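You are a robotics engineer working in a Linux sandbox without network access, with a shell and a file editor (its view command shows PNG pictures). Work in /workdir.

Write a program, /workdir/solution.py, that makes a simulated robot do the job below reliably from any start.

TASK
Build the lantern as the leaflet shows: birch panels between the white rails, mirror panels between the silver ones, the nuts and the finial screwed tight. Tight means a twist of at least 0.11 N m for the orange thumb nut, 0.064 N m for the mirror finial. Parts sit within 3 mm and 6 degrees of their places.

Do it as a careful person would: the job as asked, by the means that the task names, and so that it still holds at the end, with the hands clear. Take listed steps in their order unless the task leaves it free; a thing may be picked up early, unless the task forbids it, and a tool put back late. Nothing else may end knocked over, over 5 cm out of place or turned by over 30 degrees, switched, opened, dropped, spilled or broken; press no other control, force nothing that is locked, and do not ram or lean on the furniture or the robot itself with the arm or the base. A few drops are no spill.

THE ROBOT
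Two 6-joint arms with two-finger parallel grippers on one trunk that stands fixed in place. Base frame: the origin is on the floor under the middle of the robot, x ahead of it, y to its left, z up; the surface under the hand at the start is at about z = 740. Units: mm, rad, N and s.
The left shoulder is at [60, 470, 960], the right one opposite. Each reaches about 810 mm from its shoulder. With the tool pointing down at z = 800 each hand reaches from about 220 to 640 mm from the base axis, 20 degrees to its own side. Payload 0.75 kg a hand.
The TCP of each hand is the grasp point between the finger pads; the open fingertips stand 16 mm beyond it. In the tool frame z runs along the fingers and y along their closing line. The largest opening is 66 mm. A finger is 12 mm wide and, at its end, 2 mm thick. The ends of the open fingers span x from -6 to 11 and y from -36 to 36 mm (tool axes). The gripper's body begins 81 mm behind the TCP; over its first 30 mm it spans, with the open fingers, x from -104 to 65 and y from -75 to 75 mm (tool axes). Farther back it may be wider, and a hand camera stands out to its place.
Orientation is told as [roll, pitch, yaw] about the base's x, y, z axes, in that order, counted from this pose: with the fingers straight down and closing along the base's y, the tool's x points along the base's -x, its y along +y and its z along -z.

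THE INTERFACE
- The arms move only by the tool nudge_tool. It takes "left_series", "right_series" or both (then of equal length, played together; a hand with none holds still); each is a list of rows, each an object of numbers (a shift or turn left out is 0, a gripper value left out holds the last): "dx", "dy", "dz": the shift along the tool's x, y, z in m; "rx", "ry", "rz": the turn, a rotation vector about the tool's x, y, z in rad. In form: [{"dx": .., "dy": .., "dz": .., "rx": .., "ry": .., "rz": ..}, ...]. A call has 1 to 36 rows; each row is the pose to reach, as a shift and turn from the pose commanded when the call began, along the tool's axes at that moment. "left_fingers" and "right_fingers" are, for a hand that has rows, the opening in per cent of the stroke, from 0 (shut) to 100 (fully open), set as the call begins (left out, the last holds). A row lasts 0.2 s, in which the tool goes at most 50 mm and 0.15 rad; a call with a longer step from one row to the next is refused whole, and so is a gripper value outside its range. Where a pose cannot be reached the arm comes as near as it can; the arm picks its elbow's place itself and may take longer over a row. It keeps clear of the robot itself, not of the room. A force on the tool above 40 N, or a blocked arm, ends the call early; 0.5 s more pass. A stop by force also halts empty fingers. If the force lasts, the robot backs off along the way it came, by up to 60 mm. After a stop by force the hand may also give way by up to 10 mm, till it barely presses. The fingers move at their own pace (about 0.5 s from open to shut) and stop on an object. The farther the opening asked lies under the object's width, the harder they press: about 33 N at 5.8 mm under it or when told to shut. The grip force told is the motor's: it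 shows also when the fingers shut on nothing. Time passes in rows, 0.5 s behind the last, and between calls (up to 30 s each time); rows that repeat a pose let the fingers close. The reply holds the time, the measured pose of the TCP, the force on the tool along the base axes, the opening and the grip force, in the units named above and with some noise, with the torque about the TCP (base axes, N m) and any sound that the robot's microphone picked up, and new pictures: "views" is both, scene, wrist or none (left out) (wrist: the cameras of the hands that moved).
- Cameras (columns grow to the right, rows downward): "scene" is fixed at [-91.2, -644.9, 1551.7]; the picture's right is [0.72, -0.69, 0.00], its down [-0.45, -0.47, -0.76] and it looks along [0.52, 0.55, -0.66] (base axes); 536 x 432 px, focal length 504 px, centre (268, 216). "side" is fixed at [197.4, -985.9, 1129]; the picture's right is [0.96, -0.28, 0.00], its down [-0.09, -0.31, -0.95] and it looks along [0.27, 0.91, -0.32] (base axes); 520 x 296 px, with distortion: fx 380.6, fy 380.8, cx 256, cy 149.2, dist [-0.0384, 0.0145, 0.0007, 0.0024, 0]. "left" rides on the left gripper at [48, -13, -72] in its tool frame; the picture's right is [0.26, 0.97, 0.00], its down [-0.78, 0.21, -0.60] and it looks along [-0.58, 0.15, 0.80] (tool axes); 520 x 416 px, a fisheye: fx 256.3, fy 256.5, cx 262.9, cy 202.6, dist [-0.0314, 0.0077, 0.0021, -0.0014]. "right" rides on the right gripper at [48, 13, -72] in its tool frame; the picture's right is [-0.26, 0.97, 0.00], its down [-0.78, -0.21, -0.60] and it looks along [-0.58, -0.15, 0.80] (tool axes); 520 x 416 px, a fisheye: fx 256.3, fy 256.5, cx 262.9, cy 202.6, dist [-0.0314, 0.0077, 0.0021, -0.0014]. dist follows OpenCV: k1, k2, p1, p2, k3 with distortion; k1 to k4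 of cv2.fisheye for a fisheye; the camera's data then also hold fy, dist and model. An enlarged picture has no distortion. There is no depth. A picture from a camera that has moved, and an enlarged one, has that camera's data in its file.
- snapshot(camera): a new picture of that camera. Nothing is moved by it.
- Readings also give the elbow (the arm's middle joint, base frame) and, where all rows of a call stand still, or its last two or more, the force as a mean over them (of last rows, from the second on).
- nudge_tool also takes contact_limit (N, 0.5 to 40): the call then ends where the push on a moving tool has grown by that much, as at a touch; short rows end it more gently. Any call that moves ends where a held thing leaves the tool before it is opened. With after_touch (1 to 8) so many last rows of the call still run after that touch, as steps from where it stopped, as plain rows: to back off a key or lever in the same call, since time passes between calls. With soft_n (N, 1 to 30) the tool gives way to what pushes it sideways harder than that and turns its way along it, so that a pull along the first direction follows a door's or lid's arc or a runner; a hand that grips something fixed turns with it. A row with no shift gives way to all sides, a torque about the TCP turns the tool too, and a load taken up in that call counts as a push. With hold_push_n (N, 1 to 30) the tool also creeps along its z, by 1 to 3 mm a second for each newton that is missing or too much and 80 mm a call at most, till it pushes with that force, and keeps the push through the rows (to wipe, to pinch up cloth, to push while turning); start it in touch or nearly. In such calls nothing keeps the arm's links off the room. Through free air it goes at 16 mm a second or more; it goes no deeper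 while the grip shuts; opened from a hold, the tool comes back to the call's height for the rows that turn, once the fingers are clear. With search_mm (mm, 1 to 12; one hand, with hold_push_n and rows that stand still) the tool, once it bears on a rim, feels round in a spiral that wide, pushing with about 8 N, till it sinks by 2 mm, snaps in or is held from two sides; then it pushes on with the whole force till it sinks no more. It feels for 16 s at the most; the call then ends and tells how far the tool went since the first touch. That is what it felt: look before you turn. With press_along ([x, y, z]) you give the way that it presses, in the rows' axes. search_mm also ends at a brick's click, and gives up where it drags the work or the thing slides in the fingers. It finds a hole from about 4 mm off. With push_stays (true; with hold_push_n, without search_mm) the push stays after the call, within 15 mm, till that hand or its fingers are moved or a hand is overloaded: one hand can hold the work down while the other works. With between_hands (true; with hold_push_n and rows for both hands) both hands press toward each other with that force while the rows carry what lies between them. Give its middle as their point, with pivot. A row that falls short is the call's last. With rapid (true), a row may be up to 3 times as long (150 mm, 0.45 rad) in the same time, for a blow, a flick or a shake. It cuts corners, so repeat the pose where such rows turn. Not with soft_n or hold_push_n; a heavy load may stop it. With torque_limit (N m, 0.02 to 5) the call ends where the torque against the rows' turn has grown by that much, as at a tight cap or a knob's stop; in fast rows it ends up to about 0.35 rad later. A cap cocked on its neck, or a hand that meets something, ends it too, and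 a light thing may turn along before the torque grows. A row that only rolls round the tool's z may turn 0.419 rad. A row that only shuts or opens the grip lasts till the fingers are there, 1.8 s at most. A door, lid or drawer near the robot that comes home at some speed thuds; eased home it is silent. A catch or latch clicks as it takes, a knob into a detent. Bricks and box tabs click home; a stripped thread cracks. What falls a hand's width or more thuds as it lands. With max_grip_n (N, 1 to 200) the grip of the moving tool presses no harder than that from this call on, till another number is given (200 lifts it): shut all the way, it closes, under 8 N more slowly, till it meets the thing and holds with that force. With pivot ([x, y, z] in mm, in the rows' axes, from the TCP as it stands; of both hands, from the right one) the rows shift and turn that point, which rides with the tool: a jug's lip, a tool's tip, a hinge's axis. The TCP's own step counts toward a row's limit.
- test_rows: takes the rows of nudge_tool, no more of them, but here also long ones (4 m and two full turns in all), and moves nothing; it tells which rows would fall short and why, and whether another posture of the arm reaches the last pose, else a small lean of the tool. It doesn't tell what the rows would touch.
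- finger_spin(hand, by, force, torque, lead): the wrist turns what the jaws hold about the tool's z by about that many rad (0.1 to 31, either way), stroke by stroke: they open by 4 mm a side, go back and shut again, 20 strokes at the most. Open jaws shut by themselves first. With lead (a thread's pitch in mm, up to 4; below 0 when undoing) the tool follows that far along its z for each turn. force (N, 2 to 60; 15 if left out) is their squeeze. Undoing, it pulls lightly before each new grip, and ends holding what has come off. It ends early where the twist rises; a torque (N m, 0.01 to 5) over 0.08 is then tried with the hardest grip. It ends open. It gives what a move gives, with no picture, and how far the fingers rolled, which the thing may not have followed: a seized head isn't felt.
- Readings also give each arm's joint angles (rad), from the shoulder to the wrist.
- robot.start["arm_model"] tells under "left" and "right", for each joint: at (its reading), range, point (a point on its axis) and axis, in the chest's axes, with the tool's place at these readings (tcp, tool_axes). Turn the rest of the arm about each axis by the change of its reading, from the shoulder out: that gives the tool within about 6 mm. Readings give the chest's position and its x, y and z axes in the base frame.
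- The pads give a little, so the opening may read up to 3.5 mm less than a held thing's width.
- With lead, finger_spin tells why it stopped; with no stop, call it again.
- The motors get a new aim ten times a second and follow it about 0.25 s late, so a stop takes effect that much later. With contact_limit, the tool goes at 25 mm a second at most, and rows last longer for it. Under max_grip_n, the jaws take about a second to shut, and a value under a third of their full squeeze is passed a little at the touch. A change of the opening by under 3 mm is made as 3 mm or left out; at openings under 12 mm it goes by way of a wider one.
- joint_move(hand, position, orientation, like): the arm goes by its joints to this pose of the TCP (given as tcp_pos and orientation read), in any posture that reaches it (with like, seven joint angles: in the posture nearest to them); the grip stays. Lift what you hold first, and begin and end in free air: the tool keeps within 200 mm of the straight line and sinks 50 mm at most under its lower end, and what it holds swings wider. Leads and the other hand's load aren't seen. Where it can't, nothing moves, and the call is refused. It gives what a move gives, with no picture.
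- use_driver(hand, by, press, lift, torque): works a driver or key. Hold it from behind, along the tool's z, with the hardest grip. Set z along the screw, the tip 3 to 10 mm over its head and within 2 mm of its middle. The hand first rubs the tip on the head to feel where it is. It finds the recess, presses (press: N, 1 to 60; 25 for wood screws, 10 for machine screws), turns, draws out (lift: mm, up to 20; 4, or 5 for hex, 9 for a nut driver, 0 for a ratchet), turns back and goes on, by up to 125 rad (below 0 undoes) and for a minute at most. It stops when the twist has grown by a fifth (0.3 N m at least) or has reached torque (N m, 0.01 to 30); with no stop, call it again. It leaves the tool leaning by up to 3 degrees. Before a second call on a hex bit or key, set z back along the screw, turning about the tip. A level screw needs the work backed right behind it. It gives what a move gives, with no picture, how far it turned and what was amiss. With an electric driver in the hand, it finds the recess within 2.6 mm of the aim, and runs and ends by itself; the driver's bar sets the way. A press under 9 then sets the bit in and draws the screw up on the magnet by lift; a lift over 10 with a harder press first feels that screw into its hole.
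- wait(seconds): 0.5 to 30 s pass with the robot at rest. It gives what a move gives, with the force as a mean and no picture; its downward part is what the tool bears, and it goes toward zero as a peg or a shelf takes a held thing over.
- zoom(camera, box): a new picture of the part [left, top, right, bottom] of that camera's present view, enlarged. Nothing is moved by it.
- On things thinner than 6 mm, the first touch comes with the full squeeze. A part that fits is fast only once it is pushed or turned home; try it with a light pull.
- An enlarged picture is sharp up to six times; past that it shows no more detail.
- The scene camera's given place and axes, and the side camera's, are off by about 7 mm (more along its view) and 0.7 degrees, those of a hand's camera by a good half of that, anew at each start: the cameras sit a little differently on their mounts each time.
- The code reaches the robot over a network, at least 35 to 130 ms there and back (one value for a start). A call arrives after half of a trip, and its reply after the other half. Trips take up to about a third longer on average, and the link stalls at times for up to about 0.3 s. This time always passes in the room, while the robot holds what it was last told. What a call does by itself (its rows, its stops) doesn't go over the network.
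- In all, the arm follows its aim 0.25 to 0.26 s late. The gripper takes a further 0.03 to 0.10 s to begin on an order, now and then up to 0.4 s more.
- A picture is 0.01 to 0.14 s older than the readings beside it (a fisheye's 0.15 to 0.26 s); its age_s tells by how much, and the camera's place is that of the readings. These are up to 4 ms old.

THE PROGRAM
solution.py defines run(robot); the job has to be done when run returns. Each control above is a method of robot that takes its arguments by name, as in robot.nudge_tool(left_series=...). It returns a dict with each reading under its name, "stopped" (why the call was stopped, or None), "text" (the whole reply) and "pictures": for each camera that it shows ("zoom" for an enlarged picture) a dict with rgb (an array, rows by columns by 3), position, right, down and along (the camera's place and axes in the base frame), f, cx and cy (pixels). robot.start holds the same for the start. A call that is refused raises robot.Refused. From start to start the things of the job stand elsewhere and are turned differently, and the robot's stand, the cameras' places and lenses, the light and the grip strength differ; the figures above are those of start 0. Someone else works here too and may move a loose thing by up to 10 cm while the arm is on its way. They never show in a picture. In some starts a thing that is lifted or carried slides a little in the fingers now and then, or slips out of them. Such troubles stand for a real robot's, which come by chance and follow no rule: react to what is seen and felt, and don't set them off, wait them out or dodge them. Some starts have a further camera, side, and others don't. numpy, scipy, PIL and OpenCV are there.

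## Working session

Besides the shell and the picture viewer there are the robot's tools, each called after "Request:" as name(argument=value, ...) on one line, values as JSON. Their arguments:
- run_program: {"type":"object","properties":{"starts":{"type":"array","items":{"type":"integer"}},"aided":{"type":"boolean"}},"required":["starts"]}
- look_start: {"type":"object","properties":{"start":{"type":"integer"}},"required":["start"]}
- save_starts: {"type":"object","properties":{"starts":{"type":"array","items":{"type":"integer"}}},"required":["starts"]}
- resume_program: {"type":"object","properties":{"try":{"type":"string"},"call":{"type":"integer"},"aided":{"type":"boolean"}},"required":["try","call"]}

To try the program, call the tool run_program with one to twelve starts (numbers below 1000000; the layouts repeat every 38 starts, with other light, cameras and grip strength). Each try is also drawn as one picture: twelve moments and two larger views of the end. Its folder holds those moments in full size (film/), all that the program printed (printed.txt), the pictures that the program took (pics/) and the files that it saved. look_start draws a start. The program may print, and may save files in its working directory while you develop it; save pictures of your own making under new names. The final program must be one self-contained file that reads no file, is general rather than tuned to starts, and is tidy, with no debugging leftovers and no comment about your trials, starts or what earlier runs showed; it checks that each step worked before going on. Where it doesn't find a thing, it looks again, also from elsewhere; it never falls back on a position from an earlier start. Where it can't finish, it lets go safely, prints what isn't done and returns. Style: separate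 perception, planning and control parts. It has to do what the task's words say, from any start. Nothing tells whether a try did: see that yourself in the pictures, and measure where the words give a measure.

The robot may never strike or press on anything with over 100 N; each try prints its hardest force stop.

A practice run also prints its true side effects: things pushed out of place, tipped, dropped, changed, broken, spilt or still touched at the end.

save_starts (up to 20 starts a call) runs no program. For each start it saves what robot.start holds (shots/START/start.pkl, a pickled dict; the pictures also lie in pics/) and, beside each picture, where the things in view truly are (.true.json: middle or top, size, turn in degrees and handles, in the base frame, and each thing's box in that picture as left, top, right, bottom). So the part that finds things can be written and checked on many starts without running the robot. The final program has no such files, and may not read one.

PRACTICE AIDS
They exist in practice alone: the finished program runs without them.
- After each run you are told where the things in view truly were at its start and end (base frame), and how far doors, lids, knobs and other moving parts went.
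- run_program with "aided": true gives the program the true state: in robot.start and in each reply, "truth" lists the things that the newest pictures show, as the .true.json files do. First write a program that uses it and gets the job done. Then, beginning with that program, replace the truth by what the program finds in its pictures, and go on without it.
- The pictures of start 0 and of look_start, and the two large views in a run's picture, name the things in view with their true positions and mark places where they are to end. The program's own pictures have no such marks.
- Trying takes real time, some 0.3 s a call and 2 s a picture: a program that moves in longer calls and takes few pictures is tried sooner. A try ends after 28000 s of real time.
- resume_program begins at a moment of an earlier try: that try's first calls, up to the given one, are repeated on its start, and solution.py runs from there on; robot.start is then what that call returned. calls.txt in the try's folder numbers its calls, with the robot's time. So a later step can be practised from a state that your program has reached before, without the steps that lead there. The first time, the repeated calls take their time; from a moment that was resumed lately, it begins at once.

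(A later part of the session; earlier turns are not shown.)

```bash
cd /workdir && cat src/h_world.py src/k_control.py
```

```text
# ======================================================================
# Planning: what stands where, and free ways through it
# ======================================================================

class Trouble(Exception):
    """A step didn't work."""


class Hopeless(Exception):
    """The job can't be finished."""


class Blocked(Trouble):
    """An arm has no free way."""


class Lost(Trouble):
    """A part isn't where it was thought to be."""

    def __init__(self, thing, text):
        super().__init__(text)
        self.thing = thing


class Thing:
    """Something on the table. It is `placed` once it is a part of the lantern."""

    def __init__(self, kind, pose, placed=False):
        self.kind, self.pose, self.placed = kind, pose, placed

    @property
    def skin(self):
        return apply(self.pose, self.kind.skin)

    @property
    def solids(self):
        return self.kind.solids.at(self.pose)


Load = namedtuple("Load", "thing in_hand grasp")
Hand = namedtuple("Hand", "side q opening load")


class World:
    """The things on the table, and how much room they and the other arm leave a hand."""

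    LEAFLET_FOOT, LEAFLET_LEAN = 205., 0.3
    ARM_RADIUS = 40.
    CLUTTER, OVER_ALL = 14., 140.
    MAT = (-150., 150.), (-430., 300.)

    def __init__(self, calibration):
        self.calibration = calibration
        self.things = [Thing(BASE, np.eye(4), placed=True)]
        self.slots = []

    def from_robot(self, points):
        """Points given from the middle of the base along the robot's axes: ahead, aside and up."""
        return np.asarray(points, float) @ self.calibration.root[:3, :3].T

    def loose(self, kind):
        return [thing for thing in self.things if thing.kind is kind and not thing.placed]

    def placed(self, kind=None):
        return [thing for thing in self.things if thing.placed and kind in (None, thing.kind)]

    def lift(self, thing):
        """Takes a part off the table. A stand that it leaves behind is where the part was last seen."""
        self.things.remove(thing)
        for stand in self.loose(STANDS.get(thing.kind)):
            if upright(thing.pose) and gap(stand.pose, thing.pose)[0] < 5:
                stand.pose = levelled(thing.pose, 0.)

    def vacant(self, place):
        """Whether no other part is in the way of one at a place."""
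        others = [thing for thing in self.things if thing.kind in KIT]
        middle = apply(place.pose, place.kind.skin * [1, 0.5, 1])
        return Solids.join([thing.solids for thing in others]).distance(middle).min() > 2

    def solids(self, without=()):
        return Solids.join([thing.solids for thing in self.things if thing not in without])

    def arm_points(self, hand):
        """Points on a hand and what it holds, and points along the middle of its arm."""
        tool = self.calibration.tool(hand.side, hand.q)
        joints = apply(self.calibration.root, chain(hand.side, hand.q)[1])
        skin = [apply(tool, hand_skin(hand.side, hand.opening))]
        if hand.load:
            skin.append(apply(tool @ hand.load.in_hand, hand.load.thing.kind.skin))
        return np.vstack(skin), np.vstack([np.linspace(joints[1], joints[2], 8), np.linspace(joints[2], joints[3], 10)])

    def parts(self, without=()):
        """The solids of all things but the stands."""
        return self.solids([*without, *(thing for thing in self.things if thing.kind in STANDS.values())])

    def room(self, side, others=(), without=()):
        return Room(self, side, others, without)


class Room:
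    """Tells for one hand how far it, and what it holds, would be from everything else."""

    FAR = 30.
    PALM_MARGIN, OTHER_ARM_MARGIN = 5., 20.

    def __init__(self, world, side, others, without):
        self.world, self.side, self.calibration = world, side, world.calibration
        self.points = np.vstack([thing.skin for thing in world.things if thing not in without]
                                + [apply(self.calibration.root, BODY_SKIN)])
        self.others = [world.arm_points(hand) for hand in others]
        self.ahead = self.calibration.root[:3, 0]

    def readings(self, tool):
        """The joints' readings for a pose of the tool; None unless they are well within range."""
        q = self.calibration.readings(self.side, tool)
        return q if q is not None and (q > JOINT_LOW).all() and (q < JOINT_HIGH).all() else None

    def _distance(self, solids, points):
        low, high = solids.points.min(0) - self.FAR, solids.points.max(0) + self.FAR
        points = points[((points > low) & (points < high)).all(1)]
        return solids.distance(points).min() if len(points) else self.FAR

    def clearance(self, tool, opening, load=None, low=False):
        """The least gap round the hand at a pose. If `low`, the fingers may come down to the mat."""
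        palm, front = PALM[self.side].grown(self.PALM_MARGIN).at(tool), fingers(opening).at(tool)
        if load:
            front = Solids.join([front, load.thing.kind.solids.at(tool @ load.in_hand)])
        solids = Solids.join([palm, front])
        behind = solids.points @ self.ahead - World.LEAFLET_LEAN * solids.points[:, 2]
        gaps = [self.FAR, palm.points[:, 2].min() - World.CLUTTER, World.LEAFLET_FOOT - behind.max(),
                self._distance(solids, self.points)]
        if not low:
            gaps.append(front.points[:, 2].min() - World.CLUTTER)
        return min(gaps + self._gaps_to_others(solids))

    def _gaps_to_others(self, solids):
        return [gap_ for skin, links in self.others for gap_ in
                (solids.distance(links).min() - World.ARM_RADIUS - self.OTHER_ARM_MARGIN,
                 self._distance(solids.grown(self.OTHER_ARM_MARGIN / 2), skin))]

    def elbow_room(self, tool):
        """The gap to the other arm with the hand at a pose."""
        return min([self.FAR] + self._gaps_to_others(hand_solids(self.side, STROKE).at(tool)))

    def climb(self, q, opening, load, by=None):
        """Postures straight up from one, by so much or till the hand and its load are over all, within reach."""
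        tool = self.calibration.tool(self.side, q)
        lowest = self.world.arm_points(Hand(self.side, q, opening, load))[0][:, 2].min()
        path = [q]
        for rise in np.arange(15, (by or World.OVER_ALL - lowest) + 15, 15):
            higher = self.readings(shift(z=rise) @ tool)
            if higher is None or np.abs(higher - path[-1]).max() > 0.2 or self.elbow_room(shift(z=rise) @ tool) < 0:
                break
            path.append(higher)
        return path

    def route(self, start, end, opening, load=None):
        """A free way between two postures, with a wide margin if there is one; or None."""
        return self._route(start, end, opening, load, 18.) or self._route(start, end, opening, load, 9.)

    def _route(self, start, end, opening, load, margin):
        """Straight up, across in joint space, and straight down.

        The middle is lifted at the shoulder where it has to be.
        """
        def gap_at(q):
            return self.clearance(self.calibration.tool(self.side, q), opening, load)

        def free(a, b):
            size, done = np.abs(b - a) @ LEVERS, 0.
            gap_a, gap_b = (gap_at(q) if any(q is end for end in ends) else margin + 2 for q in (a, b))
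            while done < size:
                room = gap_at(a + (b - a) * done / size)
                if room < min(margin, gap_a - 2 + 0.1 * done, gap_b - 2 + 0.1 * (size - done)):
                    return False
                done += max(12., 1.3 * room)
            return True

        def exits(q):
            path = self.climb(q, opening, load)
            least = min(margin, gap_at(q)) - 2
            path = path[:1] + list(itertools.takewhile(lambda higher: gap_at(higher) > least, path[1:]))
            return [path, path[:1]] if len(path) > 1 else [path]

        ends = [start, end]
        if np.abs(end - start) @ LEVERS < 150 and free(start, end):
            return [end]
        lifts = (0., 0.12, 0.25, 0.4, 0.6)
        for up, down in itertools.product(exits(start), exits(end)):
            ends = [up[-1], down[-1]]
            for extra in sorted(itertools.product(lifts, lifts), key=sum):
                a, b = (q - [0, lift, 0, 0, 0, 0] if lift else q for q, lift in zip(ends, extra))
                if free(a, b) and free(ends[0], a) and free(b, ends[1]):
                    return up[1:] + [a, b] + down[::-1]
        return None


def camera_aimed(side, target, distance, orientation):
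    """The tool's pose at which the camera has a target well clear of the fingers."""
    ray = np.array([-0.29, -0.12 * SIGN[side], 0.95])
    return shift(*target) @ orientation @ shift(*-(camera_mount(side)[:3, 3] + distance * ray))


def bearing_from(room, target):
    """The azimuth in which a hand's shoulder has a place."""
    return heading(np.asarray(target) - room.calibration.shoulder(room.side))


def look_posture(room, target, distance, swing=0., tilt=0., roll=0.):
    """A free posture for looking at a place, as near as may be to the one wished for; or None."""
    changes = itertools.product((0, 25, -25, 50, -50), (0, 8, -8, 16, 24, 32, 40, 50), (0, 40, 90))
    for aside, lower, back in sorted(changes, key=lambda c: abs(c[0]) / 2 + abs(c[1]) + c[2] / 4):
        orientation = lean(bearing_from(room, target) + swing + aside * DEG, tilt + lower * DEG, roll)
        tool = camera_aimed(room.side, target, distance + back, orientation)
        q = room.readings(tool)
        if q is not None and room.clearance(tool, STROKE) > 20:
            return q
    return None


def watch_postures(room, points, blockers, across):
    """Free postures whose camera sees the points across another line of sight, with their merits, the best first."""
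    target, options = points.mean(0), []
    for swing, tilt, distance in itertools.product(range(-60, 61, 20), (15, 30, 42, 52), (190, 230, 290)):
        tool = camera_aimed(room.side, target, distance, lean(bearing_from(room, target) + swing * DEG, tilt * DEG))
        q = room.readings(tool)
        if q is not None:
            options.append((watch_merit(tool @ camera_mount(room.side), points, blockers, across) - abs(swing) / 200,
                            tool, q))
    options.sort(key=lambda option: -option[0])
    return list(itertools.islice(((merit, q) for merit, tool, q in options if room.clearance(tool, STROKE) > 18), 8))


def watch_merit(camera, points, blockers, across):
    ray = points.mean(0) - camera[:3, 3]
    distance = np.linalg.norm(ray)
    return 4 * (~blockers.hide(camera[:3, 3], points)).mean() - 1.5 * (ray @ across / distance) ** 2 - distance / 200


# ======================================================================
# Control: the arms
# ======================================================================

class Link:
    """Passes calls on to the robot and keeps the newest readings."""

    def __init__(self, robot):
        self.robot, self.reply = robot, robot.start

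    def call(self, name, **arguments):
        try:
            reply = getattr(self.robot, name)(**arguments)
        except self.robot.Refused as refusal:
            raise Trouble("the robot refused %s: %s" % (name, refusal))
        if "left_tcp_pos" in reply:
            self.reply = reply
        return reply

    def pose(self, side):
        roll, pitch, yaw = self.reply[side + "_orientation"]
        return shift(*self.reply[side + "_tcp_pos"]) @ turn_z(yaw) @ turn_y(pitch) @ turn_x(roll) @ TOOL_DOWN

    def joints(self, side):
        """The joints' readings, refined by the reading of the tool's pose."""
        q = np.delete(self.reply[side + "_joint angles"], 2)
        weights = 1 / np.r_[[0.17] * 3, [0.8e-3] * 3]
        slopes = jacobian(side, q) * weights[:, None]
        miss = to_twist(inverse(forward(side, q)) @ self.pose(side)) * weights
        return q + np.linalg.solve(slopes.T @ slopes + np.eye(6) / 0.6e-3 ** 2, slopes.T @ miss)


class Play:
    """How far each joint rests from its command: it sags, and friction holds it back.

    `bearing` is 1 or -1 for a joint that is being dragged one way or the other.
    """

    SAG = np.array([0, 3.0, 2.2, 6., 6., 6.]) * 1e-3
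    FRICTION = np.array([1.5, 3., 6., 4., 4., 5.]) * 1e-3
    FRICTION_UNDER_LOAD = np.array([0, 1.7, 0, 0, 0, 0]) * 1e-3
    TAKE_UP = 1.2e-3

    def __init__(self, side):
        self.side, self.bearing = side, np.zeros(6)

    def lag(self, q):
        torques = weight_torques(self.side, q)
        return self.SAG * torques - self.bearing * (self.FRICTION + self.FRICTION_UNDER_LOAD * np.abs(torques))

    def command(self, previous, q):
        """The command that takes the joints on from one posture to the next."""
        self.bearing = np.clip(self.bearing + (q - previous) / self.TAKE_UP, -1, 1)
        return q - self.lag(q)


class Drive:
    """Moves one arm so that its joints' readings follow a path.

    The robot takes steps from its last command, so that command is kept count of. After a stop it
    is only guessed, and the drive isn't `sure` till it is restarted.
    """

    ROW_TIME, ROW_STEP, SPIN = 0.2, np.array([49, 0.147]), 0.68

    def __init__(self, link, side):
        self.link, self.side, self.play = link, side, Play(side)
        self.goal = self.command = self.q
        self.sure = False

    @property
    def q(self):
        return self.link.joints(self.side)

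    @property
    def opening(self):
        return self.link.reply[self.side + "_gripper_width"]

    def _rest_at(self, q):
        self.play.bearing[:] = 0
        self.goal, self.command = q, q - self.play.lag(q)

    def restart(self, q):
        """Commands a posture outright. For free air."""
        self._rest_at(q)
        aim = forward(self.side, self.command)
        r = aim @ TOOL_DOWN
        orientation = [np.arctan2(r[2, 1], r[2, 2]), -np.arcsin(r[2, 0]), np.arctan2(r[1, 0], r[0, 0])]
        reply = self.link.call("joint_move", hand=self.side, position=aim[:3, 3].tolist(),
                               orientation=[float(angle) for angle in orientation], like=np.insert(q, 2, 0).tolist())
        self.sure = not reply["stopped"]

    def timed(self, path, speed, spin):
        """One posture a row along a path, gently gaining and losing speed."""
        path = np.array([self.goal] + list(path))
        path = np.vstack([path[:1]] + [np.linspace(a, b, 2 + int(np.abs(b - a).max() / 0.08))[1:]
                                       for a, b in zip(path, path[1:])])
        tools = [forward(self.side, q) for q in path]
        steps = np.c_[[gap(a, b) for a, b in zip(tools, tools[1:])], np.abs(np.diff(path, axis=0)).max(1)]
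        limits = np.array([speed, spin, 1.6 * spin]) * self.ROW_TIME
        rows = np.r_[0, np.cumsum((steps / limits).max(1) + 1e-9)]
        for count in itertools.count(max(1, int(rows[-1]))):
            middles = np.arange(count) + 0.5
            paces = np.minimum(1, np.minimum(middles / 1.5, (count - middles) / 2))
            if paces.sum() >= rows[-1]:
                marks = np.cumsum(paces) / paces.sum() * rows[-1]
                return list(np.array([np.interp(marks, rows, column) for column in path.T]).T)

    def _nudge(self, twists, opening=None, **options):
        rows = [dict(zip(("dx", "dy", "dz", "rx", "ry", "rz"), (twist / [1e3, 1e3, 1e3, 1, 1, 1]).tolist()))
                for twist in twists]
        if opening is not None:
            options[self.side + "_fingers"] = float(np.clip(100 * opening / STROKE, 0, 100))
        reply = self.link.call("nudge_tool", **{self.side + "_series": rows}, **options)
        if reply["stopped"]:
            self._rest_at(self.q)
            self.sure = False
        return reply

    def send(self, postures, **options):
        """Plays one posture a row. Returns the last reply; after a stop the rest is left out."""
        commands = [self.play.command(*pair) for pair in zip([self.goal, *postures], postures)]
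        self.goal = postures[-1]
        return self._command(commands, **options)

    def _command(self, commands, **options):
        aims, self.command = [forward(self.side, self.command)], commands[-1]
        for command in commands:
            aim = forward(self.side, command)
            parts = int(max(np.array(gap(aims[-1], aim)) / self.ROW_STEP) / (3 if options.get("rapid") else 1)) + 1
            aims += [blend(aims[-1], aim, part / parts) for part in range(1, parts + 1)]
        while True:
            twists = [to_twist(inverse(aims[0]) @ aim) for aim in aims[1:37]]
            twists = list(itertools.takewhile(lambda twist: np.linalg.norm(twist[3:]) < 2.9, twists))
            reply, aims = self._nudge(twists, **options), aims[len(twists):]
            if reply["stopped"] or len(aims) == 1:
                return reply

    def follow(self, path, speed=220., spin=None, wait=0, rest=0, **options):
        """Follows a path of postures. It may wait for some rows before that, and rest for some after."""
        spin = spin or min(self.SPIN, speed / 90)
        if spin > self.SPIN:
            options["rapid"] = True
        postures = self.timed(path, speed, spin)
        return self.send([self.goal] * wait + postures + postures[-1:] * rest, **options)

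    def work_fingers(self, opening, **options):
        return self._nudge([np.zeros(6)], opening, **options)

    def trim(self, step, rows=1):
        """Turns some joints by a small step from where they are, and lets the others rest.

        A joint that has stuck harder than expected gets its step on top of its last command.
        """
        self.goal, self.play.bearing = self.q + step, np.sign(step)
        expected, further = self.goal - self.play.lag(self.goal), self.command + step
        end = np.where(step * (further - expected) > 0, further, expected)
        start = np.where(step == 0, end, self.command + np.sign(step) * np.maximum(abs(end - self.command) - abs(step), 0))
        return self._command(list(np.linspace(start, end, rows + 1)[1:]))

    def relax(self):
        """Takes any push off, by commanding the posture that the arm is in."""
        self.play.bearing[:] = 0
        self.goal = self.q
        return self.send([self.goal])
```

```bash
cd /workdir && cat src/l_arm.py src/m_start.py
```

```text
class Arm:
    """One arm with its hand and camera, working in the world's axes."""

    PAD_GIVE = 4.5

    def __init__(self, link, side, world):
        self.link, self.side, self.world = link, side, world
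        self.drive = Drive(link, side)
        self.lens = View(link.robot.start["pictures"][side])
        self.other = self.load = None

    @property
    def calibration(self):
        return self.world.calibration

    @property
    def tool(self):
        return self.calibration.tool(self.side, self.drive.q)

    @property
    def goal(self):
        return self.calibration.tool(self.side, self.drive.goal)

    @property
    def held(self):
        """The pose of what the hand holds."""
        return self.tool @ self.load.in_hand

    def holding(self, pose):
        """The tool's pose at which what the hand holds is at a pose."""
        return pose @ inverse(self.load.in_hand)

    @property
    def hand(self):
        return Hand(self.side, self.drive.q, self.drive.opening, self.load)

    def room(self, *without, alone=False):
        return self.world.room(self.side, [] if alone else [self.other.hand], without)

    def readings(self, tool):
        q = self.calibration.readings(self.side, tool)
        if q is None:
            raise Trouble("a pose is out of reach")
        return q

    def line(self, *tools):
        """The postures along straight lines through poses of the tool."""
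        path = []
        for start, end in zip((self.goal, *tools), tools):
            count = int(max(np.array(gap(start, end)) / [8, 0.05])) + 1
            path += [self.readings(blend(start, end, step / count)) for step in range(1, count + 1)]
        return path

    def feels(self, width):
        """Whether the shut fingers have something of a width between them."""
        return self.drive.opening > max(1., width - self.PAD_GIVE)

    def _check(self, reply):
        """Raises what went wrong in a move, if anything did."""
        if self.load and not self.feels(self.load.grasp.width):
            lost, self.load = self.load.thing, None
            lost.pose = self.tool
            raise Lost(lost, "the %s slipped out of the fingers" % lost.kind.name)
        if reply["stopped"]:
            raise Trouble("the %s arm was stopped: %s" % (self.side, reply["stopped"]))

    def follow(self, path, **options):
        self._check(self.drive.follow(path, **options))

    def glide(self, *tools, **options):
        """Goes along straight lines through poses of the tool."""
        self.follow(self.line(*tools), **options)

    def can_travel(self, q):
        return self.room().route(self.drive.goal, q, STROKE, self.load) is not None

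    def travel(self, q, opening=None, **options):
        """Goes to a posture by a free way."""
        widest = max(self.drive.opening, opening or 0)
        route = self.room().route(self.drive.goal, q, widest, self.load)
        if route is None:
            raise Blocked("no free way for the %s arm" % self.side)
        self.follow(route, opening=opening, **options)
        off = np.abs(self.drive.q - q).max()
        note("travel", self.side, len(route), off * 1e3, self.drive.sure)
        if off > 0.04 or not self.drive.sure:
            self.drive.restart(q)

    def _step_to(self, point, target):
        """The turns of the three big joints that take a point of the hand to a target."""
        q, step = self.drive.q, np.zeros(6)
        for _ in range(3):
            tool = self.calibration.tool(self.side, q + step)
            slopes = tool[:3, :3] @ (adjoint(shift(*-point)) @ jacobian(self.side, q + step))[:3, :3]
            step[:3] += np.linalg.solve(slopes, target - apply(tool, point))
        return step, slopes

    def aim(self, point, target, hover, tolerance, tries=8):
        """Sets a point of the hand over a target, so that the shoulder alone can take it there.

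        Only the shoulder moves without jerks, and the wrist's joints are the worst.
        """
        for _ in range(tries):
            step, slopes = self._step_to(point, target)
            sideways = slopes[:2] - np.outer(slopes[:2, 1], slopes[2] / slopes[2, 1])
            misses = np.linalg.norm(sideways, axis=0) * np.abs(step[:3])
            height = slopes[2, 1] * -step[1]
            note("aim", self.side, misses * np.sign(step[:3]), height)
            step[:3] *= misses > np.array([0.7, np.inf, 1.]) * tolerance
            if abs(height - hover) > hover / 2:
                step[1] = (hover - height) / slopes[2, 1]
            if not step.any():
                break
            self._check(self.drive.trim(step))

    def dip(self, point, height):
        """Takes a point of the hand to a height with the shoulder alone."""
        here = apply(self.tool, point)
        rate = self._step_to(point, here)[1][2, 1]
        step = np.array([0, (height - here[2]) / rate, 0, 0, 0, 0])
        self._check(self.drive.trim(step, rows=1 + int(abs(height - here[2]) / 4)))

    def grip(self, force=FULL_GRIP):
        self.drive.work_fingers(0., max_grip_n=force)

    def let_go(self, opening):
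        self.load = None
        self.drive.work_fingers(opening)

    def back_out(self, by=None):
        """Goes straight up from wherever the hand is."""
        self.drive.relax()
        self.drive.follow(self.room().climb(self.drive.goal, self.drive.opening, self.load, by), speed=55.)

    def twist(self, axis):
        """The torque that is read about the vertical through a point (N m), the joints' friction included."""
        force, torque = (self.calibration.root[:3, :3] @ self.link.reply[self.side + name]
                         for name in ("_force", "_wrist_torque"))
        return (torque + np.cross(self.tool[:3, 3] - axis, force) / 1000)[2]

    def view_of(self, picture):
        q = self.drive.q
        tool = self.calibration.tool(self.side, q)
        blockers = [fingers(self.drive.opening).grown(1.5).at(tool),
                    hand_solids(self.other.side, self.other.drive.opening).grown(1.5).at(self.other.tool)]
        view = View(picture, tool @ self.calibration.mount[self.side], self.calibration.camera_cov(self.side, q),
                    Solids.join(blockers))
        view.side, view.q = self.side, q
        return view

    def wide_picture(self):
        return self.link.call("snapshot", camera=self.side)["pictures"][self.side]

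    def wide_view(self):
        return self.view_of(self.wide_picture())

    def close_view(self, points):
        """An enlarged view that takes in the given points, as far as the camera can."""
        pixels = self.lens.pixels(apply(inverse(self.calibration.camera(self.side, self.drive.q)), points))
        size = np.array(self.lens.rgb.shape[1::-1])
        low, high = np.clip(pixels.min(0), 0, size), np.clip(pixels.max(0), 0, size)
        half = np.clip((high - low).max() / 2 + 6, 42, size.min() / 2)
        middle = np.clip((low + high) / 2, half, size - half)
        frame = np.r_[middle - half, middle + half].tolist()
        return self.view_of(self.link.call("zoom", camera=self.side, box=frame)["pictures"]["zoom"])


class Screw:
    """Turns a threaded part down stroke by stroke, clockwise as seen from above.

    `angle` is how far the hand has turned within its sweep and `left` how far the part has yet to
    turn, both in degrees. The last strokes end with the fingers slipping, so the grip sets the twist.
    """

    CATCH, TEST, OVERRUN = 60, 30, 540
    PUSH, RAISE = 5., 1.5
    FAST, SLOW = 1.4, 0.4

    def __init__(self, arm, put):
        self.arm, self.put, self.kind, self.grasp = arm, put, arm.load.thing.kind, arm.load.grasp
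        self.thread, self.hold, self.sweep = self.kind.thread, inverse(arm.load.in_hand), round(put.sweep / DEG)
        self.angle, self.left = 0, self.thread.turn

    def pose(self, angle, left):
        return shift(z=self.thread.pitch * max(left, 0) / 360) @ self.put.pose @ turn_z(-angle * DEG)

    def tool(self, over):
        return shift(z=over) @ self.pose(self.angle, self.left) @ self.hold

    def _swing(self, angle, left, over, **options):
        count = 2 + abs(angle - self.angle) // 6
        steps = np.linspace((self.angle, self.left), (angle, left), count)
        path = [self.arm.readings(shift(z=over) @ self.pose(*step) @ self.hold) for step in steps]
        self.angle, self.left = angle, left
        self.arm.follow(path, **options)

    def start(self):
        """Turns the part a little under a light push, for the thread to catch."""
        by = min(self.CATCH, self.sweep)
        self._swing(by, self.left - by, -self.PUSH, speed=80.)

    def turn(self, by, spin):
        """Grips the part and turns it on."""
        by = min(by, self.sweep - self.angle)
        wait = 2 if self.thread.grip == FULL_GRIP else 4
        self._swing(self.angle + by, self.left - by, 0., spin=spin, wait=wait, opening=0., max_grip_n=self.thread.grip)
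        note("stroke", self.angle, self.left, self.arm.drive.opening, self.arm.twist(self.put.pose[:3, 3]), (self.arm.tool @ inverse(self.hold))[:3, 3] - self.pose(self.angle, self.left)[:3, 3])
        if not self.arm.feels(self.grasp.width):
            raise Trouble("the fingers came off the %s" % self.kind.name)

    def turn_back(self):
        """Lets go, and turns back to the first angle at which the fingers fit on the part again."""
        self.hold = self.grasp.tool
        angle = self.angle % (360 // self.kind.folds) if self.kind.folds else 0
        self._swing(angle, self.left, self.RAISE, spin=self.FAST, wait=2, opening=self.put.opening)
        note("back", (self.arm.tool @ inverse(self.hold))[:3, 3] - self.pose(self.angle, self.left)[:3, 3])

    def run_down(self):
        wrist = np.linalg.norm(apply(self.hold, (0, 0, -HAND))[:2])
        while self.left > 0:
            if self.angle == self.sweep:
                self.turn_back()
            self.turn(self.left, min(self.FAST, np.sqrt(110 / (wrist + 1))))

    def tighten_round(self):
        """Tight once two short strokes have taken the twist, over what the same stroke reads with open fingers."""
        axis, passed = self.put.pose[:3, 3], 0
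        self.turn_back()
        self._swing(self.TEST, self.left, 0., spin=self.SLOW)
        idle = self.arm.twist(axis)
        while passed < 2 and self.left > -self.OVERRUN:
            self.turn_back()
            self.turn(self.TEST, self.SLOW)
            note("twist", self.arm.twist(axis) - idle, idle)
            passed += self.arm.twist(axis) - idle > self.thread.twist
        return passed == 2

    def tighten_square(self):
        """Tight once the part stays behind and its corners force the fingers apart."""
        while self.left > -self.OVERRUN:
            if self.angle == self.sweep:
                self.turn_back()
            self.turn(self.TEST, self.SLOW)
            if self.arm.drive.opening > self.grasp.width + 1.5:
                return True
        return False

    def drive_home(self):
        self.run_down()
        if not (self.tighten_square() if self.kind.folds else self.tighten_round()):
            raise Trouble("the %s doesn't get tight" % self.kind.name)


# ======================================================================
# The job: getting one's bearings
# ======================================================================

MAT_LEVEL = 750.
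# Swing, tilt and roll of the tool (degrees) and the camera's distance for the views of the base.
CALIBRATION_VIEWS = ((0, 15, 0, 250), (0, 15, 70, 230), (-10, 25, 130, 230), (35, 30, -20, 240),
                     (0, 15, -70, 230), (-35, 30, 20, 240), (0, 42, 0, 250))


class Bench:
    """Both arms, and what is known about the table."""

    def __init__(self, robot):
        self.link = Link(robot)
        self.world = World(Calibration(shift(450, 0, MAT_LEVEL)))
        self.arms = {side: Arm(self.link, side, self.world) for side in SIDES}
        self.arms["left"].other, self.arms["right"].other = self.arms["right"], self.arms["left"]

    @property
    def calibration(self):
        return self.world.calibration

    @staticmethod
    def high_posture(side, swing, reach, tilt):
        """A posture high over the table, swung from straight ahead toward the other arm."""
        azimuth = SIGN[side] * swing * DEG
        place = SHOULDER[side] + [reach * np.cos(azimuth), reach * np.sin(azimuth), 50]
        return backward(side, shift(*place) @ lean(azimuth, tilt * DEG))

    def parking(self, arm):
        return self.high_posture(arm.side, 25, 330, 5)

    def park(self, arm):
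        arm.travel(self.parking(arm))

    def go(self, arm, q, then=(), **options):
        """Takes an arm to a posture. The other gives way if it bars that, or the tool's poses after it."""
        room = arm.room()
        if any(room.elbow_room(tool) < 15 for tool in (self.calibration.tool(arm.side, q), *then)):
            self.park(arm.other)
        try:
            arm.travel(q, **options)
        except Blocked:
            self.park(arm.other)
            arm.travel(q, **options)

    def wake(self):
        for arm in self.arms.values():
            arm.drive.restart(self.parking(arm))

    def spot_base(self, arm):
        """Looks for the base from high up. Returns the view, and the base's pose in it."""
        for swing, reach, tilt in ((52, 520, 20), (35, 500, 15), (70, 540, 25), (50, 400, 10), (52, 600, 35)):
            arm.drive.follow([self.high_posture(arm.side, swing, reach, tilt)], opening=STROKE, rest=2)
            view = arm.wide_view()
            view.cov = np.zeros((6, 6))
            base = find_base(view, 0.)
            if base is not None:
                return view, base
        raise Trouble("the base isn't to be seen")

    def adopt_base(self, view, base):
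        """Makes the base's axes the world's, with the long rods where the model has them."""
        view = copy.copy(view)
        view.pose, view.blockers = inverse(base) @ view.pose, view.blockers.at(inverse(base))
        if long_rods_swapped([view]):
            base = base @ turn_z(60 * DEG)
        base = inverse(self.calibration.root) @ base
        self.world.calibration = Calibration(shift(*base[:2, 3], MAT_LEVEL) @ turn_z(heading(base[:2, 0])))

    def anchor(self, view, doubtful=None):
        """Corrects a view's camera pose by the lantern in it, and learns from that. True if it could.

        A `doubtful` thing is left out of the lantern, and so is what may lie behind it.
        """
        loose, root = [thing for thing in self.world.things if not thing.placed], self.calibration.root
        lantern = Assembly([thing for thing in self.world.placed() if thing is not doubtful])
        probe = view.among(*(thing.solids for thing in loose), *([doubtful.solids.grown(2)] if doubtful else []))
        probe.cov = np.zeros((6, 6))
        result = fit(lantern, np.eye(4), carry(view.pose, view.cov), [probe])
        note("anchor", view.side, result.match, result.count, to_twist(result.pose) / [1, 1, 1, DEG, DEG, DEG])
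        keep("anchor", views=[probe], kind=lantern, pose=result.pose, guess=np.eye(4), cov=carry(view.pose, view.cov)) if len(self.world.placed()) > 1 else None
        if result.match < 0.48 or result.count < 50:
            return False
        view.pose, view.blockers = inverse(result.pose) @ view.pose, view.blockers.at(inverse(result.pose))
        view.cov = carry(inverse(view.pose), result.cov)
        self.calibration.saw_base(view.side, view.q, view.pose,
                                  adjoint(view.pose).T @ result.information @ adjoint(view.pose))
        for thing in loose:
            thing.pose = self.calibration.root @ inverse(root) @ thing.pose
        return True

    def renewed(self, view):
        """A view with its camera's pose as the calibration now has it."""
        pose = self.calibration.camera(view.side, view.q)
        view = copy.copy(view)
        view.blockers = view.blockers.at(pose @ inverse(view.pose))
        view.pose, view.cov = pose, self.calibration.camera_cov(view.side, view.q)
        return view

    def calibrate(self, arm, first):
        """Shows an arm's camera the base from several sides. Returns those views."""
        view, base = self.spot_base(arm)
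        camera = inverse(base) @ view.pose
        if first:
            self.adopt_base(view, base)
        expected = self.calibration.camera(arm.side, view.q)
        camera = min((turn_z(k * 60 * DEG) @ camera for k in range(6)), key=lambda pose: gap(pose, expected)[1])
        self.calibration.saw_base(arm.side, view.q, camera, np.linalg.inv(carry(inverse(camera), spread(0.6, 0.4))))
        views, pictures = [], []
        for swing, tilt, roll, distance in CALIBRATION_VIEWS:
            q = look_posture(arm.room(), (0, 0, PLATE_TOP), distance, *np.array([swing, tilt, roll]) * DEG)
            if q is not None:
                arm.travel(q, rest=1)
                pictures.append(arm.wide_picture())
                view = arm.view_of(pictures[-1])
                if self.anchor(view):
                    views.append(view)
        mount = find_mount(arm.side, pictures) if len(views) >= 4 else None
        if mount is None:
            raise Trouble("the %s camera could not be calibrated" % arm.side)
        self.calibration.saw_fingers(arm.side, *mount)
        return views
```

```bash
cd /workdir && cat src/n_look.py src/o_build.py
```

```text
# ======================================================================
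# The job: looking for parts and at them
# ======================================================================

class Lookout(Bench):
    """Finds the parts, and measures them on the mat, in the hand and in their places."""

    SURVEY = {"right": ((-110, -30), (-110, -200), (-110, -380), (90, -380), (90, -200), (90, -30)),
              "left": ((-110, 30), (-110, 200), (-110, 350), (90, 350), (90, 200), (90, 30))}
    TABLE = box((-220, 200), (-490, 430), (0,))
    OFF_TABLE = box((-900, -235), (-900, 900), (-50, 200))

    def missing(self):
        things = self.world.things + [arm.load.thing for arm in self.arms.values() if arm.load]
        return Counter(KIT) - Counter(thing.kind for thing in things)

    def look_over(self, arm, spots, distance, swing=0.):
        views = []
        for spot in spots:
            q = look_posture(arm.room(alone=True), spot, distance, swing, -5 * DEG)
            if q is not None:
                self.go(arm, q, opening=STROKE, rest=1)
                views.append(arm.wide_view())
                self.anchor(views[-1])
        return views

    def strike_out(self, views):
        """Forgets the loose parts that the views show to be gone."""
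        for thing in [thing for kind in KIT for thing in self.world.loose(kind)]:
            among = [self.renewed(view).among(self.world.solids([thing])) for view in views]
            result = fit_resting(thing.kind, thing.pose, among, 2., rests_flat(thing.kind, thing.pose))
            note("still", thing.kind.name, result.match, result.count) if result.match < 0.5 and result.count else None
            if result.count > 100 and result.match < 0.35:
                self.world.things.remove(thing)

    def take_stock(self, views, region, fallen):
        """Adds the missing parts that the views show in a region."""
        views, world = [self.renewed(view) for view in views], self.world
        keep("stock", views=views, region=region, wanted=self.missing(), things=world.things, root=self.calibration.root, truth=Dev.truth)
        levels = FALL_LEVELS + (FRAME_TOP,) * len(world.placed(FRAME)) if fallen else None
        among = [view.among(world.parts()) for view in views]
        taken = Solids.join([world.parts(), Solids.of([world.from_robot(self.OFF_TABLE)])])
        for kind, pose in find_things(among, region, self.missing(), taken, levels):
            world.things.append(Thing(kind, pose))
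            if kind in STANDS and not fallen:
                world.things.append(Thing(STANDS[kind], pose))
        note("missing", {kind.name: count for kind, count in self.missing().items()})

    def survey(self, views=(), fallen=True):
        """Looks over the whole table, again from elsewhere while something is missing."""
        views = list(views)
        for distance, swing, offset in ((340, 0, 0), (270, 25, 45), (290, -25, -45)):
            for side, arm in self.arms.items():
                spots = [self.world.from_robot((ahead + offset / 2, aside + offset, 0)) for ahead, aside in self.SURVEY[side]]
                views += self.look_over(arm, spots, distance, swing * DEG)
            if fallen:
                self.strike_out(views[-16:])
            self.take_stock(views[-16:], self.world.from_robot(self.TABLE), fallen)
            if not self.missing():
                break

    def search(self, place):
        """Looks round a place for what is missing."""
        arm = min(self.arms.values(), key=lambda arm: np.linalg.norm(place - self.calibration.shoulder(arm.side)))
        spots = corners(4, 80., 0.) + [*place[:2], 0]
        self.take_stock(self.look_over(arm, spots, 280.), box((-160, 160), (-160, 160), (0,)) + place, fallen=True)

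    def check_on(self, arm, thing):
        """Measures a loose part with the camera of the hand that is about to take it."""
        kind = thing.kind
        if any(sits_in(slot, thing.pose) for slot in self.world.slots):
            if self.check_place(thing, 0.35) is None:
                raise Lost(thing, "the %s isn't in its slot" % kind.name)
            thing.pose = levelled(thing.pose, FLOOR)
            return
        view = arm.close_view(apply(thing.pose, kind.skin * [1.1, 1.1, 1])).among(self.world.solids([thing]))
        result = fit_seen(kind, thing.pose, view)
        note("seen", kind.name, result.match, result.worst, result.count, tw(inverse(thing.pose) @ result.pose))
        keep("seen", views=[view], kind=kind, pose=result.pose, guess=thing.pose)
        if result.match < 0.45 or result.count < 20 or result.worst < 0.2 and not upright(thing.pose):
            raise Lost(thing, "the %s isn't where it was" % kind.name)
        thing.pose = levelled(result.pose) if upright(result.pose) else result.pose

    def close_views(self, thing):
        """Both cameras' enlarged views of a part. At the lantern they take that in too, and are anchored on it."""
        points, views = apply(thing.pose, thing.kind.skin * [1.2, 1.2, 1.1]), []
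        if in_lantern(thing.pose):
            points = np.vstack([points] + [other.solids.points for other in self.world.placed()])
            self.calibration.allow_slip()
        for arm in self.arms.values():
            view = arm.close_view(points)
            if in_lantern(thing.pose):
                self.anchor(view, thing)
            views.append(view.among(self.world.solids([thing])))
        return views

    def check_load(self, arm):
        """Measures how a part sits in a hand."""
        thing = arm.load.thing
        thing.pose = arm.held
        views = self.close_views(thing)
        result = fit_held(thing.kind, arm.tool, arm.load.in_hand, views)
        note("held", thing.kind.name, result.match, result.count, result.pose[:3, 3] - arm.held[:3, 3], tw(inverse(arm.held) @ result.pose)[3:], np.sqrt(np.diag(result.cov))[:3])
        keep("held", views=views, kind=thing.kind, pose=result.pose, guess=arm.held, tool=arm.tool)
        if result.match > 0.4 and result.count > 15:
            arm.load = arm.load._replace(in_hand=inverse(arm.tool) @ result.pose)

    def check_place(self, thing, least_match=0.45):
        """Measures a part that has been let go. Returns its pose, or None if it isn't about where it should be."""
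        views = self.close_views(thing)
        result = fit_placed(thing.kind, thing.pose, views)
        note("placed", thing.kind.name, result.match, result.count, tw(inverse(thing.pose) @ result.pose), np.sqrt(np.diag(result.cov))[:3])
        keep("placed", views=views, kind=thing.kind, pose=result.pose, guess=thing.pose)
        return result.pose if result.match > least_match and result.count > 15 else None


# ======================================================================
# The job: taking parts and putting them in their places
# ======================================================================

class Handler(Lookout):
    """Takes a part up and puts it down, checking each step."""

    HOVER, PROBE, CAUGHT, PULL = 9., 5.5, 1.5, 4.5
    # Where a part is tried on the mouth of its place: away from the arm's shoulder and across that.
    PECKS = ((0, 0), (0, 0), (-1.5, 0), (1.3, 0), (-0.7, 1.3), (-0.7, -1.3), (0.7, 1.3), (0.7, -1.3))

    def take(self, move):
        """Picks a part up. Returns the arm that holds it."""
        thing, take = move.thing, move.take
        arm, way = self.arms[take.side], pickup(thing.kind, thing.pose).way
        rise = min(way[-1][1], 50.)
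        thing.pose = take.pose
        self.go(arm, arm.readings(shift(z=rise) @ take.tool), [take.tool], opening=STROKE, rest=1)
        self.check_on(arm, thing)
        tool = thing.pose @ inverse(take.pose) @ take.tool
        if gap(tool, take.tool)[0] > 8:
            raise Trouble("the %s has moved" % thing.kind.name)
        arm.drive.work_fingers(take.opening)
        arm.glide(shift(z=rise - 8) @ tool, shift(z=self.HOVER) @ tool, speed=45.)
        arm.aim(PAD, apply(tool, PAD), self.HOVER, min(1., (take.opening - take.grasp.width) / 14))
        arm.dip(PAD, apply(tool, PAD)[2])
        if thing.kind in PANELS and toppled(thing.pose):
            arm.dip(PAD, apply(tool, PAD)[2] - self.PROBE)
            arm.drive.relax()
        arm.grip()
        note("gripped", arm.drive.opening, tw(inverse(tool) @ arm.tool), self.link.reply[arm.side + "_finger_force"])
        if not arm.feels(take.grasp.width) or arm.drive.opening > take.grasp.width + 3:
            arm.let_go(take.opening)
            raise Lost(thing, "the fingers missed the %s" % thing.kind.name)
        self.world.lift(thing)
        arm.load = Load(thing, inverse(take.grasp.tool), take.grasp)
        if in_lantern(thing.pose):
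            arm.drive.relax()
            arm.glide(shift(z=way[0][1]) @ arm.goal, speed=30.)
        arm.glide(*(along(thing.pose, *step) @ tool for step in way), speed=45.)
        return arm

    def put(self, arm, places):
        """Puts what a hand holds at the first of some places that it can reach."""
        thing = arm.load.thing
        place, put = self.bring(arm, places)
        screw = self.engage(arm, place, put) if place.mouth else None
        if screw:
            self.tighten(arm, screw)
        else:
            self.lower(arm, place, put.pose)
        arm.drive.relax()
        thing.pose = at_height(screw.pose(screw.angle, 0) if screw else put.pose, place.pose[2, 3])
        thing.placed = screw is not None
        self.world.things.append(thing)
        arm.let_go(put.opening)
        arm.back_out(45.)
        arm.drive.work_fingers(STROKE)
        self.confirm(thing)

    def bring(self, arm, places):
        """Carries a held part to just short of a place, and measures it there. Returns the place and the stance."""
        for _ in range(3):
            place, put = plan_put(self.world, arm.side, arm.load, places)
            turned = [put.pose @ turn_z(-angle) for angle in np.arange(put.sweep, 0, -0.6)]
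            tools = [arm.holding(pose) for pose in way_in(place, put) + turned]
            self.go(arm, arm.readings(tools[0]), tools)
            self.watch(arm, place, put.pose, tools)
            arm.glide(arm.holding(last_look(place, put)), speed=70., rest=1)
            self.check_load(arm)
            if gap(arm.holding(put.pose), put.tool)[0] < 6:
                return place, put
            arm.back_out()
        raise Trouble("the %s doesn't keep still in the hand" % place.kind.name)

    def watch(self, arm, place, pose, tools):
        """Sets the other arm's camera where it sees a part meet its place, clear of some poses of the tool."""
        watcher, kind = arm.other, place.kind
        room = self.world.room(watcher.side, [Hand(arm.side, arm.readings(tool), STROKE, arm.load) for tool in tools])
        meeting = at_height(pose, (place.mouth or pose[2, 3]) + self.HOVER)
        points = apply(meeting, kind.skin[kind.skin[:, 2] < 12])
        blockers = Solids.join([self.world.solids(), hand_solids(arm.side, arm.load.grasp.width).at(arm.holding(meeting))])
        sight = points.mean(0) - (arm.holding(meeting) @ self.calibration.mount[arm.side])[:3, 3]
        sight /= np.linalg.norm(sight)
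        options = watch_postures(room, points, blockers, sight)
        camera = watcher.tool @ self.calibration.mount[watcher.side]
        ray = apply(inverse(camera), points.mean(0))
        sees = ray[1] < 0.25 * ray[2] and np.hypot(*ray[:2]) < 0.6 * ray[2]
        merit = watch_merit(camera, points, blockers, sight) if sees else -np.inf
        if room.clearance(watcher.tool, STROKE) < 15:
            merit = None
        note("watch", [round(option[0], 1) for option in options], merit)
        for other_merit, q in options:
            if merit is not None and merit > other_merit - 0.3:
                return
            if watcher.can_travel(q):
                return watcher.travel(q, opening=STROKE)
            note("watch blocked", other_merit)
        if merit is None:
            self.park(watcher)

    def engage(self, arm, place, put):
        """Brings a held part down till its place has caught it. On a thread it returns the screw."""
        hover = at_height(put.pose, place.mouth + self.HOVER + 1)
        arm.glide(arm.holding(last_look(place, put)), arm.holding(hover), speed=45.)
        for offset in self.PECKS:
            depth = self.peck(arm, place, put.pose, offset)
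            if not put.sweep and depth > self.CAUGHT:
                return None
            if put.sweep and -1.5 < depth < 3.5:
                screw = Screw(arm, put)
                screw.start()
                if self.thread_holds(arm, place):
                    return screw
            arm.glide(shift(z=hover[2, 3] - arm.held[2, 3]) @ arm.tool, arm.holding(hover), speed=45., rest=1)
            self.check_load(arm)
            if gap(arm.held, hover)[1] > 1 * DEG or gap(arm.held, hover)[0] > 3:
                arm.glide(arm.holding(hover), speed=40.)
        raise Trouble("the %s doesn't go into its place" % place.kind.name)

    def peck(self, arm, place, pose, offset):
        """Sets a held part on the mouth of its place with a light push. Returns how deep it has sunk in."""
        tip = arm.load.in_hand[:3, 3]
        aside = apply(turn_z(heading(pose[:3, 3] - self.calibration.shoulder(arm.side))), (*offset, 0))
        arm.aim(tip, np.r_[(pose[:3, 3] + aside)[:2], place.mouth + 1], self.HOVER, 0.5)
        arm.dip(tip, max(place.mouth - self.PROBE, pose[2, 3] - 0.5 if pose[2, 3] > place.pose[2, 3] + 1 else 0.))
        if not place.kind.thread and -0.3 < place.mouth - arm.held[2, 3] <= self.CAUGHT:
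            arm.dip(tip, arm.held[2, 3] - 4)
        note("PECK", place.kind.name, offset, arm.held[:3, 3] - [*pose[:2, 3], place.mouth], tw(inverse(pose) @ arm.held)[3:])
        return place.mouth - arm.held[2, 3] if np.linalg.norm((arm.held - pose)[:2, 3]) < 4 else -np.inf

    def thread_holds(self, arm, place):
        """Tries a thread with a light pull: the hand is held back, or the loose part under it comes along."""
        before = arm.held[2, 3]
        arm.dip(arm.load.in_hand[:3, 3], before + self.PULL)
        rise = arm.held[2, 3] - before
        note("PULL", rise)
        if rise > self.PULL / 2 and place.on:
            carrier, = self.world.placed(place.on)
            seen = self.check_place(carrier)
            rise -= 0. if seen is None else seen[2, 3] - carrier.pose[2, 3]
        return rise < self.PULL / 2

    def tighten(self, arm, screw):
        """Drives a caught screw home. Where the fingers come off, it makes sure of the part and goes on."""
        thing, arm.load = arm.load.thing, None
        for _ in range(3):
            try:
                return screw.drive_home()
            except Trouble as trouble:
                note("TROUBLE", trouble)
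                arm.let_go(screw.put.opening)
                arm.back_out()
            screw.hold, screw.left = screw.grasp.tool, max(screw.left, 0)
            self.go(arm, arm.readings(screw.tool(30.)), rest=1)
            thing.pose = screw.pose(screw.angle, screw.left)
            if self.check_place(thing) is None:
                raise Lost(thing, "the %s has come off its thread" % thing.kind.name)
            arm.glide(screw.tool(screw.RAISE), speed=30.)
        arm.back_out()
        raise Hopeless("the %s can't be screwed tight" % thing.kind.name)

    def lower(self, arm, place, pose):
        """Lowers a held part, stage by stage, to a pose. If that is on its seat, it is pressed on lightly."""
        end = pose[2, 3] - (3 if pose[2, 3] < place.pose[2, 3] + 1 else 0)
        for _ in range(2):
            height = np.inf
            while height > end and arm.held[2, 3] < height + 8:
                height = max(end, arm.held[2, 3] - 28 if arm.held[2, 3] > end + 34 else end)
                arm.glide(arm.holding(at_height(pose, height)), speed=35.)
                note("lower", height, arm.held[:3, 3] - pose[:3, 3], tw(inverse(pose) @ arm.held)[3:], self.link.reply[arm.side + "_force"])
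            off = (arm.held - pose)[:3, 3]
            if off[2] < (2.2 if place.mouth else 4.) and np.hypot(*off[:2]) < 4:
                return
            arm.drive.relax()
            self.check_load(arm)
        raise Trouble("the %s doesn't go down to its seat" % place.kind.name)

    def confirm(self, thing):
        """Looks at a part that has been let go.

        If it is neither to be seen there nor anywhere round about, it is where the hand felt it to be.
        """
        seen = self.check_place(thing, 0.6 if thing.placed else 0.45)
        others = len(self.world.loose(thing.kind)) - 1
        if thing.placed:
            if seen is not None and seen[2, 3] > thing.pose[2, 3] + 3:
                print("The %s is tight, but seems to stand too high." % thing.kind.name)
        elif seen is not None:
            thing.pose = seen if in_lantern(seen) else thing.pose
        else:
            self.world.things.remove(thing)
            self.search(thing.pose[:3, 3])
            if len(self.world.loose(thing.kind)) <= others:
                self.world.things.append(thing)


class Builder(Handler):
    """Works through the leaflet."""

    TRIES = 9

    def __init__(self, robot):
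        super().__init__(robot)
        self.todo = None

    def persist(self, step, tries, seat=None):
        """Repeats a step till it says that it is through, putting right what goes wrong in between."""
        trouble = None
        for _ in range(tries):
            try:
                if trouble:
                    self.recover(trouble, seat)
                trouble = None
                checkpoint(self, seat and seat.kind.name)
                if step():
                    return
            except Trouble as error:
                trouble = error
                note("TROUBLE", trouble)
        raise Hopeless(trouble or "too many tries")

    def recover(self, trouble, seat):
        """Takes the hands up and, if a part has got lost, looks for it: in its seat, then round about."""
        if isinstance(trouble, Lost) and trouble.thing in self.world.things:
            self.world.things.remove(trouble.thing)
        for arm in sorted(self.arms.values(), key=lambda arm: -arm.tool[2, 3]):
            arm.back_out()
        if isinstance(trouble, Lost):
            near_seat = in_lantern(trouble.thing.pose) and not seat.kind.thread
            seen = self.check_place(Thing(seat.kind, seat.pose), 0.6) if near_seat else None
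            if seen is None:
                self.search(trouble.thing.pose[:3, 3])
            else:
                self.world.things.append(Thing(seat.kind, seen))

    def prepare(self):
        self.wake()
        views = []
        for side in ("right", "left"):
            views += self.calibrate(self.arms[side], first=not views)
            self.park(self.arms[side])
        far = self.world.from_robot((1, 0.2, 0))
        self.todo = [seat for step in leaflet(white_sides(views))
                     for seat in sorted(step, key=lambda seat: -seat.pose[:3, 3] @ far)]
        self.world.slots = [seat for seat in self.todo if seat.kind in PANELS]
        self.survey(views[::4], fallen=False)
        return True

    def build(self):
        while self.todo:
            seat = self.located(self.todo[0])
            self.persist(lambda: self.advance(seat), self.TRIES, seat)
            self.todo.pop(0)

    def located(self, seat):
        """A seat where the part that carries it has come to sit."""
        if seat.on is None:
            return seat
        carrier, = self.world.placed(seat.on)
        aside = apply(carrier.pose, (0, 0, seat.pose[2, 3] - carrier.pose[2, 3]))[:2]
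        return seat._replace(pose=shift(*aside) @ seat.pose)

    def filled(self, seat):
        for thing in self.world.loose(seat.kind):
            thing.placed = not seat.kind.thread and sits_in(seat, thing.pose)
        return any(gap(thing.pose, seat.pose)[0] < 8 for thing in self.world.placed(seat.kind))

    def advance(self, seat):
        """Makes one move toward filling a seat. True if it is filled."""
        arm = next((arm for arm in self.arms.values() if arm.load), None)
        if arm:
            self.put(arm, [seat] + refuges(self.world, seat.kind))
        elif not self.filled(seat):
            if not self.world.loose(seat.kind):
                self.survey()
            if not self.world.loose(seat.kind):
                raise Hopeless("no %s is to be found" % seat.kind.name)
            move = plan_next(self.world, seat)
            note("PLAN", seat.kind.name, move.take.side, move.cost, np.arccos(-move.put.tool[2, 2]) / DEG, move.place is seat, move.place.pose[:3, 3], move.put.sweep / DEG)
            self.put(self.take(move), [move.place])
        return self.filled(seat)

    def withdraw(self):
        """Sets down what a hand still holds, and takes both hands clear."""
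        for arm in sorted(self.arms.values(), key=lambda arm: (not arm.load, -arm.tool[2, 3])):
            try:
                if arm.load:
                    self.put(arm, refuges(self.world, arm.load.thing.kind))
                self.go(arm, self.parking(arm))
            except Trouble as trouble:
                print("The %s hand stays where it is: %s." % (arm.side, trouble))


def run(robot):
    builder = Builder(robot)
    try:
        builder.persist(builder.prepare, 2)
        builder.build()
        print("The lantern is built.")
    except (Hopeless, Trouble) as reason:
        undone = Counter(KIT) - Counter(thing.kind for thing in builder.world.placed())
        print("Not finished: %s. Not in place: %s." % (reason, ", ".join("%d x %s" % (count, kind.name)
                                                                         for kind, count in undone.items())))
    builder.withdraw()
```

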